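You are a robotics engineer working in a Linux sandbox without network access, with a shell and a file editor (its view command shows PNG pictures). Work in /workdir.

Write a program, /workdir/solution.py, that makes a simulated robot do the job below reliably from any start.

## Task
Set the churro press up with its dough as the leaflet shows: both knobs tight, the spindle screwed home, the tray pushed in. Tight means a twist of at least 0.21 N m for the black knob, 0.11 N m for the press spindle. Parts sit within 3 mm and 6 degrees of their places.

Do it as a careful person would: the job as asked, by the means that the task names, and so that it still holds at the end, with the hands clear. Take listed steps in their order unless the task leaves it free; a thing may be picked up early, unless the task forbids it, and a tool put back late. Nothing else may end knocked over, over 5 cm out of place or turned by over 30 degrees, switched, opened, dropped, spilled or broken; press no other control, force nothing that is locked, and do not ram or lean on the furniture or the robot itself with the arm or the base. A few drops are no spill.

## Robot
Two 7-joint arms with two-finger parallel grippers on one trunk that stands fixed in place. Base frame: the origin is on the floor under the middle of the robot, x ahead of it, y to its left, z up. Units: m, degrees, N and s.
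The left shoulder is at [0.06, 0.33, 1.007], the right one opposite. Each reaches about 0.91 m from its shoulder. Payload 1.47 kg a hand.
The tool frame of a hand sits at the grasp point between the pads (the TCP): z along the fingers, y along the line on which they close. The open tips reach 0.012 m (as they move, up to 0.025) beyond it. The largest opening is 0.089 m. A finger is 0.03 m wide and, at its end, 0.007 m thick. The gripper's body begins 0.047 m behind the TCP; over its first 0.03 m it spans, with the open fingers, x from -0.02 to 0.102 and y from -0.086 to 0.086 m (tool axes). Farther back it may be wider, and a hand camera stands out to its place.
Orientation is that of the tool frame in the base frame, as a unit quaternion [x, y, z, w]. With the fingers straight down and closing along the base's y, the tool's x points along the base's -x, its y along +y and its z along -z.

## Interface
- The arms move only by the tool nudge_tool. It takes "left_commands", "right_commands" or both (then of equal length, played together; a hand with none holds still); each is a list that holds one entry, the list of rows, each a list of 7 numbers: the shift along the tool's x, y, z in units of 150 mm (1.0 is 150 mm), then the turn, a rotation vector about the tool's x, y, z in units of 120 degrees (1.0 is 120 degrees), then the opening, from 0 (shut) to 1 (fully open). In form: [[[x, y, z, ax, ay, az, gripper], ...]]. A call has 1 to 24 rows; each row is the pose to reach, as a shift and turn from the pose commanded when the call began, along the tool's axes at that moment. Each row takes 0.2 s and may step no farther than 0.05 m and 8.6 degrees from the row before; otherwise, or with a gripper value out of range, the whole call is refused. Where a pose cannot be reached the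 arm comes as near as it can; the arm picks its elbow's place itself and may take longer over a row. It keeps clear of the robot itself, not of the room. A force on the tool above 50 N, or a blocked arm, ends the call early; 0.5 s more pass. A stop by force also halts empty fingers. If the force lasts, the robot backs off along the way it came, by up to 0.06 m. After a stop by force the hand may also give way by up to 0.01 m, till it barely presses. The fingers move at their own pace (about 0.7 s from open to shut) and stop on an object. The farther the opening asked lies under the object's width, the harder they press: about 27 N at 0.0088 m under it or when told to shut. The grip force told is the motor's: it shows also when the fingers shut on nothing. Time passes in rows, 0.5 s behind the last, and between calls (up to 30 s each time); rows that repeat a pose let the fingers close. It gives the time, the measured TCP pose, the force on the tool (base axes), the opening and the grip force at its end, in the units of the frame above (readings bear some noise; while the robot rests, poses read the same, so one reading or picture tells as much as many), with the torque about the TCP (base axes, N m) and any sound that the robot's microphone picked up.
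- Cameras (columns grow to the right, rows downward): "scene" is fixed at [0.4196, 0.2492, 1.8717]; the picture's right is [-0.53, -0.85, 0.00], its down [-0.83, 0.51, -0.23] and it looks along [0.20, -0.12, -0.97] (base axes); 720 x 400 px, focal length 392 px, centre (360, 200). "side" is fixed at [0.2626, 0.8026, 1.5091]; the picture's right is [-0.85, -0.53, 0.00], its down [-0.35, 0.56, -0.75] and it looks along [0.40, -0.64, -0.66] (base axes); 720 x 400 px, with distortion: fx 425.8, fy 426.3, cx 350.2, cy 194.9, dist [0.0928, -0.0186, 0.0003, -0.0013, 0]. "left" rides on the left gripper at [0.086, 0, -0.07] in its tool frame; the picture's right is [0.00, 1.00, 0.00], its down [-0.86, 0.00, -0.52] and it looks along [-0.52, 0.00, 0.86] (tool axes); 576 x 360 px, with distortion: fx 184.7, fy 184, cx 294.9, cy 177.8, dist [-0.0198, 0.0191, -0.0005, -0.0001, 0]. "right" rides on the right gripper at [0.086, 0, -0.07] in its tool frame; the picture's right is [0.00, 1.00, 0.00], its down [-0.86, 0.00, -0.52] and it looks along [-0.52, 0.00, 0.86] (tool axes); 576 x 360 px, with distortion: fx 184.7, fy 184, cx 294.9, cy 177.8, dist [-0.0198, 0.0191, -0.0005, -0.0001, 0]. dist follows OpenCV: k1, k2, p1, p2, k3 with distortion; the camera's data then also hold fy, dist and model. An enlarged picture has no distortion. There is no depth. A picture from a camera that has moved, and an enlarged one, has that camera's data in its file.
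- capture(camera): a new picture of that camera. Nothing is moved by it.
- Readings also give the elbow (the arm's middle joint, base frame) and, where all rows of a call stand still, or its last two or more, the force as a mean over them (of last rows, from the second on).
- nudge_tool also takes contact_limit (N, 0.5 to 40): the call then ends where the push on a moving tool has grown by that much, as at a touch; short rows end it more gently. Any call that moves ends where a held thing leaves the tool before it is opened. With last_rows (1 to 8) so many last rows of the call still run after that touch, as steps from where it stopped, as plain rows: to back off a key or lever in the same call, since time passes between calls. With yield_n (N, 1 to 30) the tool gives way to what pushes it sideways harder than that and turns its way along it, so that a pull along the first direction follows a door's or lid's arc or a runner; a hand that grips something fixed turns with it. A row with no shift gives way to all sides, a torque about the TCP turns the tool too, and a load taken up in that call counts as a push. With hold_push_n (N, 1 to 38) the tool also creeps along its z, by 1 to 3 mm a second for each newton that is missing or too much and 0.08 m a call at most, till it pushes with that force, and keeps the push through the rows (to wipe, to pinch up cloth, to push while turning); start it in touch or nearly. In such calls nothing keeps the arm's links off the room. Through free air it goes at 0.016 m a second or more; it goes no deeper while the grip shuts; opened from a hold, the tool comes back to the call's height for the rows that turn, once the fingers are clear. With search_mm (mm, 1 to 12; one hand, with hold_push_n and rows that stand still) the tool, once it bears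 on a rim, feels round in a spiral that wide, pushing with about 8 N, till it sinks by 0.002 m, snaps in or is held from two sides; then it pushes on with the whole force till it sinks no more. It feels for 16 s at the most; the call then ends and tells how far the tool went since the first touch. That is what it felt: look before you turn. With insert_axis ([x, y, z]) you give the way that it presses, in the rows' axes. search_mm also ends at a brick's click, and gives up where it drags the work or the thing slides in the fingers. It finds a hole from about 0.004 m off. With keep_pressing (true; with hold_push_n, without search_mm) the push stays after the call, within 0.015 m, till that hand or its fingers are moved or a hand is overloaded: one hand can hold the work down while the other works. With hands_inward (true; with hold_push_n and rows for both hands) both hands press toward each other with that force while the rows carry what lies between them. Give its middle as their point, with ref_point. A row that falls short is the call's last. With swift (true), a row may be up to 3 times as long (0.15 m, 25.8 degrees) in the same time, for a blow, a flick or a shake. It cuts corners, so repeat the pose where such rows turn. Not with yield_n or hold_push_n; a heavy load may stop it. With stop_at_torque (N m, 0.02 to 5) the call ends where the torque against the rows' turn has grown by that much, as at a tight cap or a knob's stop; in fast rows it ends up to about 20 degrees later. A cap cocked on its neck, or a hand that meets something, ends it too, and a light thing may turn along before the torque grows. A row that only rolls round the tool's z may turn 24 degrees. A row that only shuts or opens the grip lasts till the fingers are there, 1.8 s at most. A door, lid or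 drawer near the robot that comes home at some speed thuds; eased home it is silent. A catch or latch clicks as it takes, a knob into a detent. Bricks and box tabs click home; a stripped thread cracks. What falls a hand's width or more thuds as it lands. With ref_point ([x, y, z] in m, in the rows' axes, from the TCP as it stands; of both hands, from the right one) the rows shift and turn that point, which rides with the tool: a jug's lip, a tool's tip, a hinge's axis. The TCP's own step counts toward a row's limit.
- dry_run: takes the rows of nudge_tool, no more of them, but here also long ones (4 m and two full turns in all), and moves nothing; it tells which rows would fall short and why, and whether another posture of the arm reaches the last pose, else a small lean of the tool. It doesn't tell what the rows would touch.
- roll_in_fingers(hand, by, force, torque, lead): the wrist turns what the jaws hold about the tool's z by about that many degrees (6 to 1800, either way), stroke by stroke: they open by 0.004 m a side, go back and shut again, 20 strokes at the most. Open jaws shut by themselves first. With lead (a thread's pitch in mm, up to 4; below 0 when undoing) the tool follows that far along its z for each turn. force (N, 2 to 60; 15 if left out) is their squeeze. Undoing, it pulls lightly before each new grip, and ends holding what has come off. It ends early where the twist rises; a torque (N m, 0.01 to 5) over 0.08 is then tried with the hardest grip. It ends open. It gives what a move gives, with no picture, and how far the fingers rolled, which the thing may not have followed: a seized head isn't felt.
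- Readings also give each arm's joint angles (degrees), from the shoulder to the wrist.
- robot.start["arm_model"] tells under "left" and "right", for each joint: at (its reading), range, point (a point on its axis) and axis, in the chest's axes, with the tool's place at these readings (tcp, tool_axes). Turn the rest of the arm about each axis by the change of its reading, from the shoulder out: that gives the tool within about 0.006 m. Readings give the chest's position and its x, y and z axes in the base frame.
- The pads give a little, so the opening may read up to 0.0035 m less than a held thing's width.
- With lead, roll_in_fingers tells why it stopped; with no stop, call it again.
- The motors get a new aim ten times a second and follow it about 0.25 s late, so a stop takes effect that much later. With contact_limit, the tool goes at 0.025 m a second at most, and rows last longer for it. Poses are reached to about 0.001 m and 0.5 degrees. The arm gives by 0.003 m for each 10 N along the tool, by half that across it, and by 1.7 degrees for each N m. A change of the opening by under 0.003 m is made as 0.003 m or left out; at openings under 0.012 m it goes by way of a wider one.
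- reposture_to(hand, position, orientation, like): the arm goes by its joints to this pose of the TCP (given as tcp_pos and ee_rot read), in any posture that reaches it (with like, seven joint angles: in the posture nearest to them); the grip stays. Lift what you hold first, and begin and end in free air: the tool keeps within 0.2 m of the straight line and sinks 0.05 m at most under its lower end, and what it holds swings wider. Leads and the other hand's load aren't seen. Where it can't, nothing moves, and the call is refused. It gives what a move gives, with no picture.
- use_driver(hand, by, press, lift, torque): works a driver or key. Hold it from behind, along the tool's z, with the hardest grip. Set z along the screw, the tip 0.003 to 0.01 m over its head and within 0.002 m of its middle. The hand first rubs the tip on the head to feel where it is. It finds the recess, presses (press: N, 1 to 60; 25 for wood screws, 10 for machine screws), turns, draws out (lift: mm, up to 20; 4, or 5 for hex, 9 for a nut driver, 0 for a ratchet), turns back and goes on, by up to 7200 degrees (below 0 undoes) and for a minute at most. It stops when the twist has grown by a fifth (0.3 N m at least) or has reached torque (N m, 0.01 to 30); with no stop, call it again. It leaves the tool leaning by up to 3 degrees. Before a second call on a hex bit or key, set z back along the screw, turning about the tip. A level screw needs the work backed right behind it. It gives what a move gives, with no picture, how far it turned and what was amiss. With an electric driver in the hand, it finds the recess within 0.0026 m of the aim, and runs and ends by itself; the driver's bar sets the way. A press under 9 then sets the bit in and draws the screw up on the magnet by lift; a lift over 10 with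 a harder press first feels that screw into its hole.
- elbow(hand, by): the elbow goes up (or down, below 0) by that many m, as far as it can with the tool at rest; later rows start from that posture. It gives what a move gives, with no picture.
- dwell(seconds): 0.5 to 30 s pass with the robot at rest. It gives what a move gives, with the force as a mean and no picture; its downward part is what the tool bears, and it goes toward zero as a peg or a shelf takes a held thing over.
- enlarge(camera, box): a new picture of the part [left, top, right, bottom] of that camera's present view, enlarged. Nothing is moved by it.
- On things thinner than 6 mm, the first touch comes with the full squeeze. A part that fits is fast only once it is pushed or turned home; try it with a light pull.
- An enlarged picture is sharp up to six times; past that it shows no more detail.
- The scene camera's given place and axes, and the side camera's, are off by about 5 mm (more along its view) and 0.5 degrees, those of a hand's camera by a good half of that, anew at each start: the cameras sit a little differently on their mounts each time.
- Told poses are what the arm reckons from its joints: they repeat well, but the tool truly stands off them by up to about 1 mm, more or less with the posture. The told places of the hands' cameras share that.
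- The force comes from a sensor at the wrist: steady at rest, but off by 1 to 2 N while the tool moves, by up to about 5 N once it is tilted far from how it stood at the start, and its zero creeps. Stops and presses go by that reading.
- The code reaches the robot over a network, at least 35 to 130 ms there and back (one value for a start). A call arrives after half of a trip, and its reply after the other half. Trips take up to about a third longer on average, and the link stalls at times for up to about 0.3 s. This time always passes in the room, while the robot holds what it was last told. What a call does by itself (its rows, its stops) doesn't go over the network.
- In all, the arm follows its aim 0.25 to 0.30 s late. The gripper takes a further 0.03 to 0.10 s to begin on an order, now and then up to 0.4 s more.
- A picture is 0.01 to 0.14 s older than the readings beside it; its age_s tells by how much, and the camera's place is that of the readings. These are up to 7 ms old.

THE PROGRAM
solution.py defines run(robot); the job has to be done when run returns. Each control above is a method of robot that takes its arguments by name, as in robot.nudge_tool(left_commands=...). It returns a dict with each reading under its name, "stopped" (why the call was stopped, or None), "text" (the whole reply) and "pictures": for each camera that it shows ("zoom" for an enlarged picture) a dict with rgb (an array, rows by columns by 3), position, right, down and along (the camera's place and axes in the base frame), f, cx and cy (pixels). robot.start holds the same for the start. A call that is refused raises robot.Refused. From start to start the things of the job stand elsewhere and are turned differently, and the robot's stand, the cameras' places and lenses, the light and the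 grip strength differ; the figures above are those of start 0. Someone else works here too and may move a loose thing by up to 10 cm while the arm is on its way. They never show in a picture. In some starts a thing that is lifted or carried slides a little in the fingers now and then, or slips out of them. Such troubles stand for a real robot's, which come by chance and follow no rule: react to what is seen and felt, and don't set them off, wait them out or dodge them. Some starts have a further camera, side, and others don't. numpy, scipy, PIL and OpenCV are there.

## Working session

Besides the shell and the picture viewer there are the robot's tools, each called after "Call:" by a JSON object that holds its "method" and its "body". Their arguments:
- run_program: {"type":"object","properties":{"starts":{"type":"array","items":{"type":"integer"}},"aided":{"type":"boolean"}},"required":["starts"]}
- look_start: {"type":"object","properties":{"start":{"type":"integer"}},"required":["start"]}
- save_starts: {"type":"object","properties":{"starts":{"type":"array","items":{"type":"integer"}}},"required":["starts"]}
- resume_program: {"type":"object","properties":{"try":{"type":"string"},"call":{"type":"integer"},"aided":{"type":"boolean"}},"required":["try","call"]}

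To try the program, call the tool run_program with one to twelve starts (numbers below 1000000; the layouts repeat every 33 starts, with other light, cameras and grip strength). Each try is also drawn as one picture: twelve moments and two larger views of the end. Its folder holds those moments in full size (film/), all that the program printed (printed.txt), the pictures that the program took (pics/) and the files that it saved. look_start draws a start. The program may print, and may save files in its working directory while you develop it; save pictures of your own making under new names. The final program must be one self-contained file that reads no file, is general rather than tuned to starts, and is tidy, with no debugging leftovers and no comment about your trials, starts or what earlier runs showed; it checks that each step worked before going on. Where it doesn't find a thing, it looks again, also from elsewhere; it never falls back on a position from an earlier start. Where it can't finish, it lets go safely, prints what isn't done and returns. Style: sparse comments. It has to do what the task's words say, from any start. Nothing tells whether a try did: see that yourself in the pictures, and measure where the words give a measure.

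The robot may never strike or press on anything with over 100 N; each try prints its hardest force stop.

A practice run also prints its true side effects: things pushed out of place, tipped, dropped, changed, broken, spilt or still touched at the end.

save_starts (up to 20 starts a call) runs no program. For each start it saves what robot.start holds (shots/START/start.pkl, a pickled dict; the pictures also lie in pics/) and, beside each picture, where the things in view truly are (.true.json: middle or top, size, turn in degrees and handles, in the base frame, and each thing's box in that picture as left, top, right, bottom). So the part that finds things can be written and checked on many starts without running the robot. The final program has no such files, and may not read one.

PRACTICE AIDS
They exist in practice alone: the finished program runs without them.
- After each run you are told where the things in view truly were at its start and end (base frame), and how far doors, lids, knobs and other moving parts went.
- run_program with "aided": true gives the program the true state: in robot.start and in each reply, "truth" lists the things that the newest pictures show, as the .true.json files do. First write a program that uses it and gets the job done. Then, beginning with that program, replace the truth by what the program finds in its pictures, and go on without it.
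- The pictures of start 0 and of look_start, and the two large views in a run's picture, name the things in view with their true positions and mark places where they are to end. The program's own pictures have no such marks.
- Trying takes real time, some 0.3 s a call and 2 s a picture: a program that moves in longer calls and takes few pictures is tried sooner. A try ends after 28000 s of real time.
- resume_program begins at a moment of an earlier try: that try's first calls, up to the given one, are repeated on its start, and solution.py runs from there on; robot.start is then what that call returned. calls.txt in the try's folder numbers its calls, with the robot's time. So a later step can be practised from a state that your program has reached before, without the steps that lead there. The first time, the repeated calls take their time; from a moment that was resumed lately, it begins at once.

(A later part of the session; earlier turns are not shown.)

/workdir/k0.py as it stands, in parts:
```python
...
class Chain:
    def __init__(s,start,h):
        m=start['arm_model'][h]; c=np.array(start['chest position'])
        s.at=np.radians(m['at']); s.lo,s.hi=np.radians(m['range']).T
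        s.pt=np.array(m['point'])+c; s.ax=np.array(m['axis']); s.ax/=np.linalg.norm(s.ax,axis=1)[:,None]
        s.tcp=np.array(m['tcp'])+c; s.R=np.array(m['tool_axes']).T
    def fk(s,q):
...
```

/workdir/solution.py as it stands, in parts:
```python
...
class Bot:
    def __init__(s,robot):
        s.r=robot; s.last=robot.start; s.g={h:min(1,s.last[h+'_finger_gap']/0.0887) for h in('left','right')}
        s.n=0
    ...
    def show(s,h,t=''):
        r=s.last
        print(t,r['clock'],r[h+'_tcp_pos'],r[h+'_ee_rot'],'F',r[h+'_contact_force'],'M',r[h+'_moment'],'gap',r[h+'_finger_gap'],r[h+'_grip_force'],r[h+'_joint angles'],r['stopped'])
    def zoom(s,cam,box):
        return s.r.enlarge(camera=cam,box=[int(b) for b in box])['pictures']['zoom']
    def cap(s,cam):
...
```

```bash
cd /workdir; mkdir -p src; cat > src/a_geom.py <<'E'
"""Assembles the churro press as its leaflet shows.

Die, seal, barrel, dough, piston, yoke, both knobs, spindle, tray. The hands lean
forward, which gives them the reach and lets their cameras look down on what they hold.
Shapes are written in mm; everything else is in m, degrees, N and N m.
"""
import math
from collections import namedtuple

import cv2
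import numpy as np
from scipy.optimize import least_squares
from scipy.spatial.transform import Rotation

MM = 0.001
UP = np.array([0.0, 0.0, 1.0])
FULL_GAP = 0.089
LENS_AT = np.array([0.086, 0.0, -0.07])
LENS_AXES = np.array([[0.0, -0.857, -0.515], [1.0, 0.0, 0.0], [0.0, -0.515, 0.857]])


class Failed(Exception):
    """A step cannot be done."""


class Retry(Exception):
    """A step went wrong in a way that another attempt can mend."""


# ---------------------------------------------------------------- geometry

def turned(vector):
    return Rotation.from_rotvec(vector, degrees=True).as_matrix()


def turn_of(matrix):
    return Rotation.from_matrix(matrix).as_rotvec(degrees=True)


def about_z(angle):
    return turned(UP * angle)


def ahead(heading):
    return np.array([math.cos(math.radians(heading)), math.sin(math.radians(heading)), 0.0])


def wrapped(angle, period=360.0):
    return (angle + period / 2) % period - period / 2


def leaning(heading, lean):
    """Tool axes: fingers tipped from the vertical toward the heading, camera on top."""
    return about_z(heading) @ turned([0, -lean, 0]) @ np.diag([1.0, -1.0, -1.0])


def apart(a, b):
    return math.hypot(a[0] - b[0], a[1] - b[1])


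class Pose(namedtuple("Pose", "p R")):
    """A place and its axes; a part's x points away from the robot, its z up."""

    def __matmul__(self, other):
        return Pose(self.p + self.R @ other.p, self.R @ other.R)

    def inverse(self):
        return Pose(-self.R.T @ self.p, self.R.T)

    def at(self, x=0.0, y=0.0, z=0.0):
        return Pose(self.p + self.R @ [x, y, z], self.R)

    def moved(self, shift):
        return Pose(self.p + shift, self.R)

    def swung(self, vector, pivot):
        R = turned(vector)
        return Pose(pivot + R @ (self.p - pivot), R @ self.R)

    def toward(self, other, share):
        return Pose(self.p + share * (other.p - self.p), turned(share * turn_of(other.R @ self.R.T)) @ self.R)

    @property
    def heading(self):
        return math.degrees(math.atan2(-self.R[0, 1], self.R[1, 1]))

    @property
    def tilt(self):
        return math.degrees(math.acos(min(1.0, self.R[2, 2])))


def upright(place, heading=0.0):
    return Pose(np.array(place, float), about_z(heading))


def tip_reach(gap):
    """How far the finger tips stand beyond the TCP; they swing on links."""
    return math.sqrt(0.055 ** 2 - (gap / 2 - 0.009) ** 2) - 0.030


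def grip_pose(corner, heading, lean, gap):
    """The tool pose that puts the pads' lowest corners on either side of this point."""
    R = leaning(heading, lean)
    return Pose(corner - R @ [-0.015, 0.0, tip_reach(gap)], R)


E
cat > src/c_arm.py <<'E'
# ---------------------------------------------------------------- arms

class Chain:
    """The kinematics of one arm."""
    EASY = np.radians([0, 30, 0, 100, 0, 30, 0])

    def __init__(self, start, side):
        model = start["arm_model"][side]
        chest, axes = np.array(start["chest position"]), np.array(start["chest axes"])
        self.zero = np.radians(model["at"])
        self.low, self.high = np.radians(np.array(model["range"]) + [8, -8]).T
        self.points = np.array(model["point"]) @ axes + chest
        self.axes = np.array(model["axis"]) @ axes
        self.tool = Pose(np.array(model["tcp"]) @ axes + chest, (np.array(model["tool_axes"]) @ axes).T)
        self.shoulder = self.points[1]
        self.wrist = self.tool.R.T @ (self.points[6] - self.tool.p) - [0, 0, 0.097]
        self.span = np.linalg.norm(self.points[3] - self.points[1]) + np.linalg.norm(self.points[5] - self.points[3])

    def slack(self, pose):
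        """How far the arm is from full stretch at this pose."""
        way = pose.p + pose.R @ self.wrist - self.shoulder
        along = way @ pose.R[:, 2]
        return self.span - math.hypot(along, math.sqrt(way @ way - along ** 2) - 0.076)

    def forward(self, joints):
        frame, points, axes = Pose(np.zeros(3), np.eye(3)), [], []
        for point, axis, angle in zip(self.points, self.axes, np.degrees(joints - self.zero)):
            points.append(frame.p + frame.R @ point)
            axes.append(frame.R @ axis)
            frame = frame.swung(axes[-1] * angle, points[-1])
        return frame @ self.tool, np.array(points), np.array(axes)

    def posture(self, goal):
        """Joint angles near the easy posture that reach the goal."""
        joints = self.EASY.copy()
        for i in range(45):
            pose, points, axes = self.forward(joints)
            error = np.r_[goal.p - pose.p, 0.3 * np.radians(turn_of(goal.R @ pose.R.T))]
            J = np.vstack([np.cross(axes, pose.p - points).T, 0.3 * axes.T])
            inverse = J.T @ np.linalg.inv(J @ J.T + 1e-4 * np.eye(6))
            step = inverse @ error + (np.eye(7) - inverse @ J) @ (self.EASY - joints) * (0.2 if i < 35 else 0)
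            joints = np.clip(joints + step * min(1.0, 0.3 / (abs(step).max() + 1e-9)), self.low, self.high)
        return np.degrees(joints)


class Hand:
    """One arm with its gripper and camera."""

    def __init__(self, robot, side):
        self.robot, self.side = robot, side
        self.state = robot.start
        self.chain = Chain(robot.start, side)
        self.lens = robot.start["pictures"][side]
        self.mount = np.zeros(6)
        self.opening = self.gap

    def reading(self, name):
        return np.array(self.state[f"{self.side}_{name}"], float)

    @property
    def pose(self):
        return Pose(self.reading("tcp_pos"), Rotation.from_quat(self.reading("ee_rot")).as_matrix())

    @property
    def gap(self):
        return float(self.reading("finger_gap"))

    @property
    def squeeze(self):
        return float(self.reading("grip_force"))

    def play(self, rows, origin=None, **options):
        """Runs rows of (pose, opening); tells why they were cut short, if they were."""
        back = (origin or self.pose).inverse()
        commands = []
        for pose, opening in rows:
            step = back @ pose
            commands.append([float(v) for v in (*step.p / 0.15, *turn_of(step.R) / 120, min(1.0, opening / FULL_GAP))])
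        self.state = self.robot.nudge_tool(**{f"{self.side}_commands": [commands]}, **options)
        if not self.state["stopped"]:
            self.opening = rows[-1][1]
        return self.state["stopped"]

    def move(self, goal, step=0.035, rest=1, **options):
        """A straight move in even rows; tells why it was cut short, if it was."""
        for _ in range(8):
            start = self.pose
            count = max(1, math.ceil(np.linalg.norm(goal.p - start.p) / step),
                        math.ceil(np.linalg.norm(turn_of(goal.R @ start.R.T)) / 7))
            rows = [(start.toward(goal, min(1.0, (i + 1) / count)), self.opening) for i in range(count + rest)]
            stopped = self.play(rows[:24], **options)
            if stopped or count <= 24:
                break
        return stopped

    def go(self, goal, exact=False, step=0.035):
        """A move through free air."""
        stopped = self.move(goal, step)
        for _ in range(3):
            off = np.linalg.norm(goal.p - self.pose.p) + MM * np.linalg.norm(turn_of(goal.R @ self.pose.R.T))
            if stopped or off < (0.55 if exact else 4) * MM:
                break
            stopped = self.move(goal)
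        if stopped or np.linalg.norm(goal.p - self.pose.p) > 0.01:
            raise Retry(f"the {self.side} hand did not get there ({stopped})")

    def travel(self, goal):
        """A long move of the empty hand, high over the table, into an easy posture."""
        try:
            self.state = self.robot.reposture_to(
                hand=self.side, position=goal.p.tolist(), orientation=Rotation.from_matrix(goal.R).as_quat().tolist(),
                like=self.chain.posture(goal).tolist())
        except self.robot.Refused:
            self.go(goal)

    def set_gap(self, opening):
        self.opening = opening
        self.play([(self.pose, opening)] * 2)

    def rest(self):
        """Force and torque at rest."""
        self.state = self.robot.dwell(seconds=0.5)
        return self.reading("contact_force"), self.reading("moment")

    def look(self, point=None, size=None):
        """A picture that spans this size round the point, or the camera's whole field."""
        height, width = self.lens["rgb"].shape[:2]
        box = [0, 0, width, height]
        if point is not None:
            eye = self.pose @ Pose(LENS_AT, LENS_AXES)
            x, y, z = eye.R.T @ (point - eye.p)
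            half = np.clip(self.lens["f"] * size / 2 / z, height / 12, height / 2) * np.array([width / height, 1])
            middle = np.array([x, y]) * self.lens["f"] / z + [self.lens["cx"], self.lens["cy"]]
            middle = np.clip(middle, half, [width, height] - half)
            box = [int(round(v)) for v in (*(middle - half), *(middle + half))]
        picture = self.robot.enlarge(camera=self.side, box=box)["pictures"]["zoom"]
        return View(picture, self.mount, self.pose, self.gap)


E
cat > src/b_view.py <<'E'
class View:
    def __init__(self, picture, mount=np.zeros(6), tool=None, gap=None):
        self.picture,self.mount,self.tool,self.gap=picture,mount,tool,gap
E
cat > exp1.py <<'E'
import pickle
def truth(r):
    T={}
    for t in r['truth']: T.setdefault(t['name'],[]).append(t)
    return T
def run(robot):
    T=truth(robot.start); H={s:Hand(robot,s) for s in('left','right')}; out={'truth':T}
    def keep(n,v): out[n]=dict(picture=v.picture,tool=tuple(v.tool),gap=v.gap)
    st=T['press stand'][0]; S=upright([*st['centre'][:2],0.74],st['yaw']+90).at(0.025)
    for s,y in(('left',0.36),('right',-0.2)):
        h=H[s]; g=Pose(np.array([0.56,y,1.08]),leaning(0,31)); print(h.chain.posture(g).round()); h.travel(g); print(h.state['text'][:600] if s=='left' else '',h.reading('joint angles'))
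    for s,y in(('left',0.33),('right',-0.14)):
        h=H[s]; h.rest(); keep(s+'_full',h.look()); keep(s+'_survey',h.look(np.array([0.68,y,0.74]),0.48))
    out['scene']=dict(picture=robot.capture(camera='scene')['pictures']['scene'])
    for s,views in(('left',[(-20,31,0,0,.33),(-60,25,0,.03,.37),(20,45,-.05,0,.32),(-20,60,-.16,.05,.27)]),('right',[(35,45,-.04,-.03,.33),(5,50,-.06,-.02,.35),(70,45,0,-.06,.32),(35,65,-.15,-.10,.27)])):
        h=H[s]
        for i,(a,l,dx,dy,dz) in enumerate(views):
            R=leaning(a,l); g=Pose(S.p+[dx,dy,dz]-R@LENS_AT,R)
            if i==0: h.travel(g)
            h.go(g); print(s,i,g.p.round(3),round(h.chain.slack(g),3),h.reading('joint angles'))
            keep(f'{s}_c{i}_all',h.look(S.at(-0.025,0,0.04).p,0.2)); keep(f'{s}_c{i}_top',h.look(S.at(0,0,0.13).p,0.13))
        h.travel(Pose(np.array([0.45,0.45 if s=='left' else -0.45,1.08]),leaning(0,31)))
    pickle.dump(out,open('views.pkl','wb'))
E
cat src/a_geom.py src/b_view.py src/c_arm.py exp1.py > solution.py; python3 -c "import solution"
```

```text
(no output)
```

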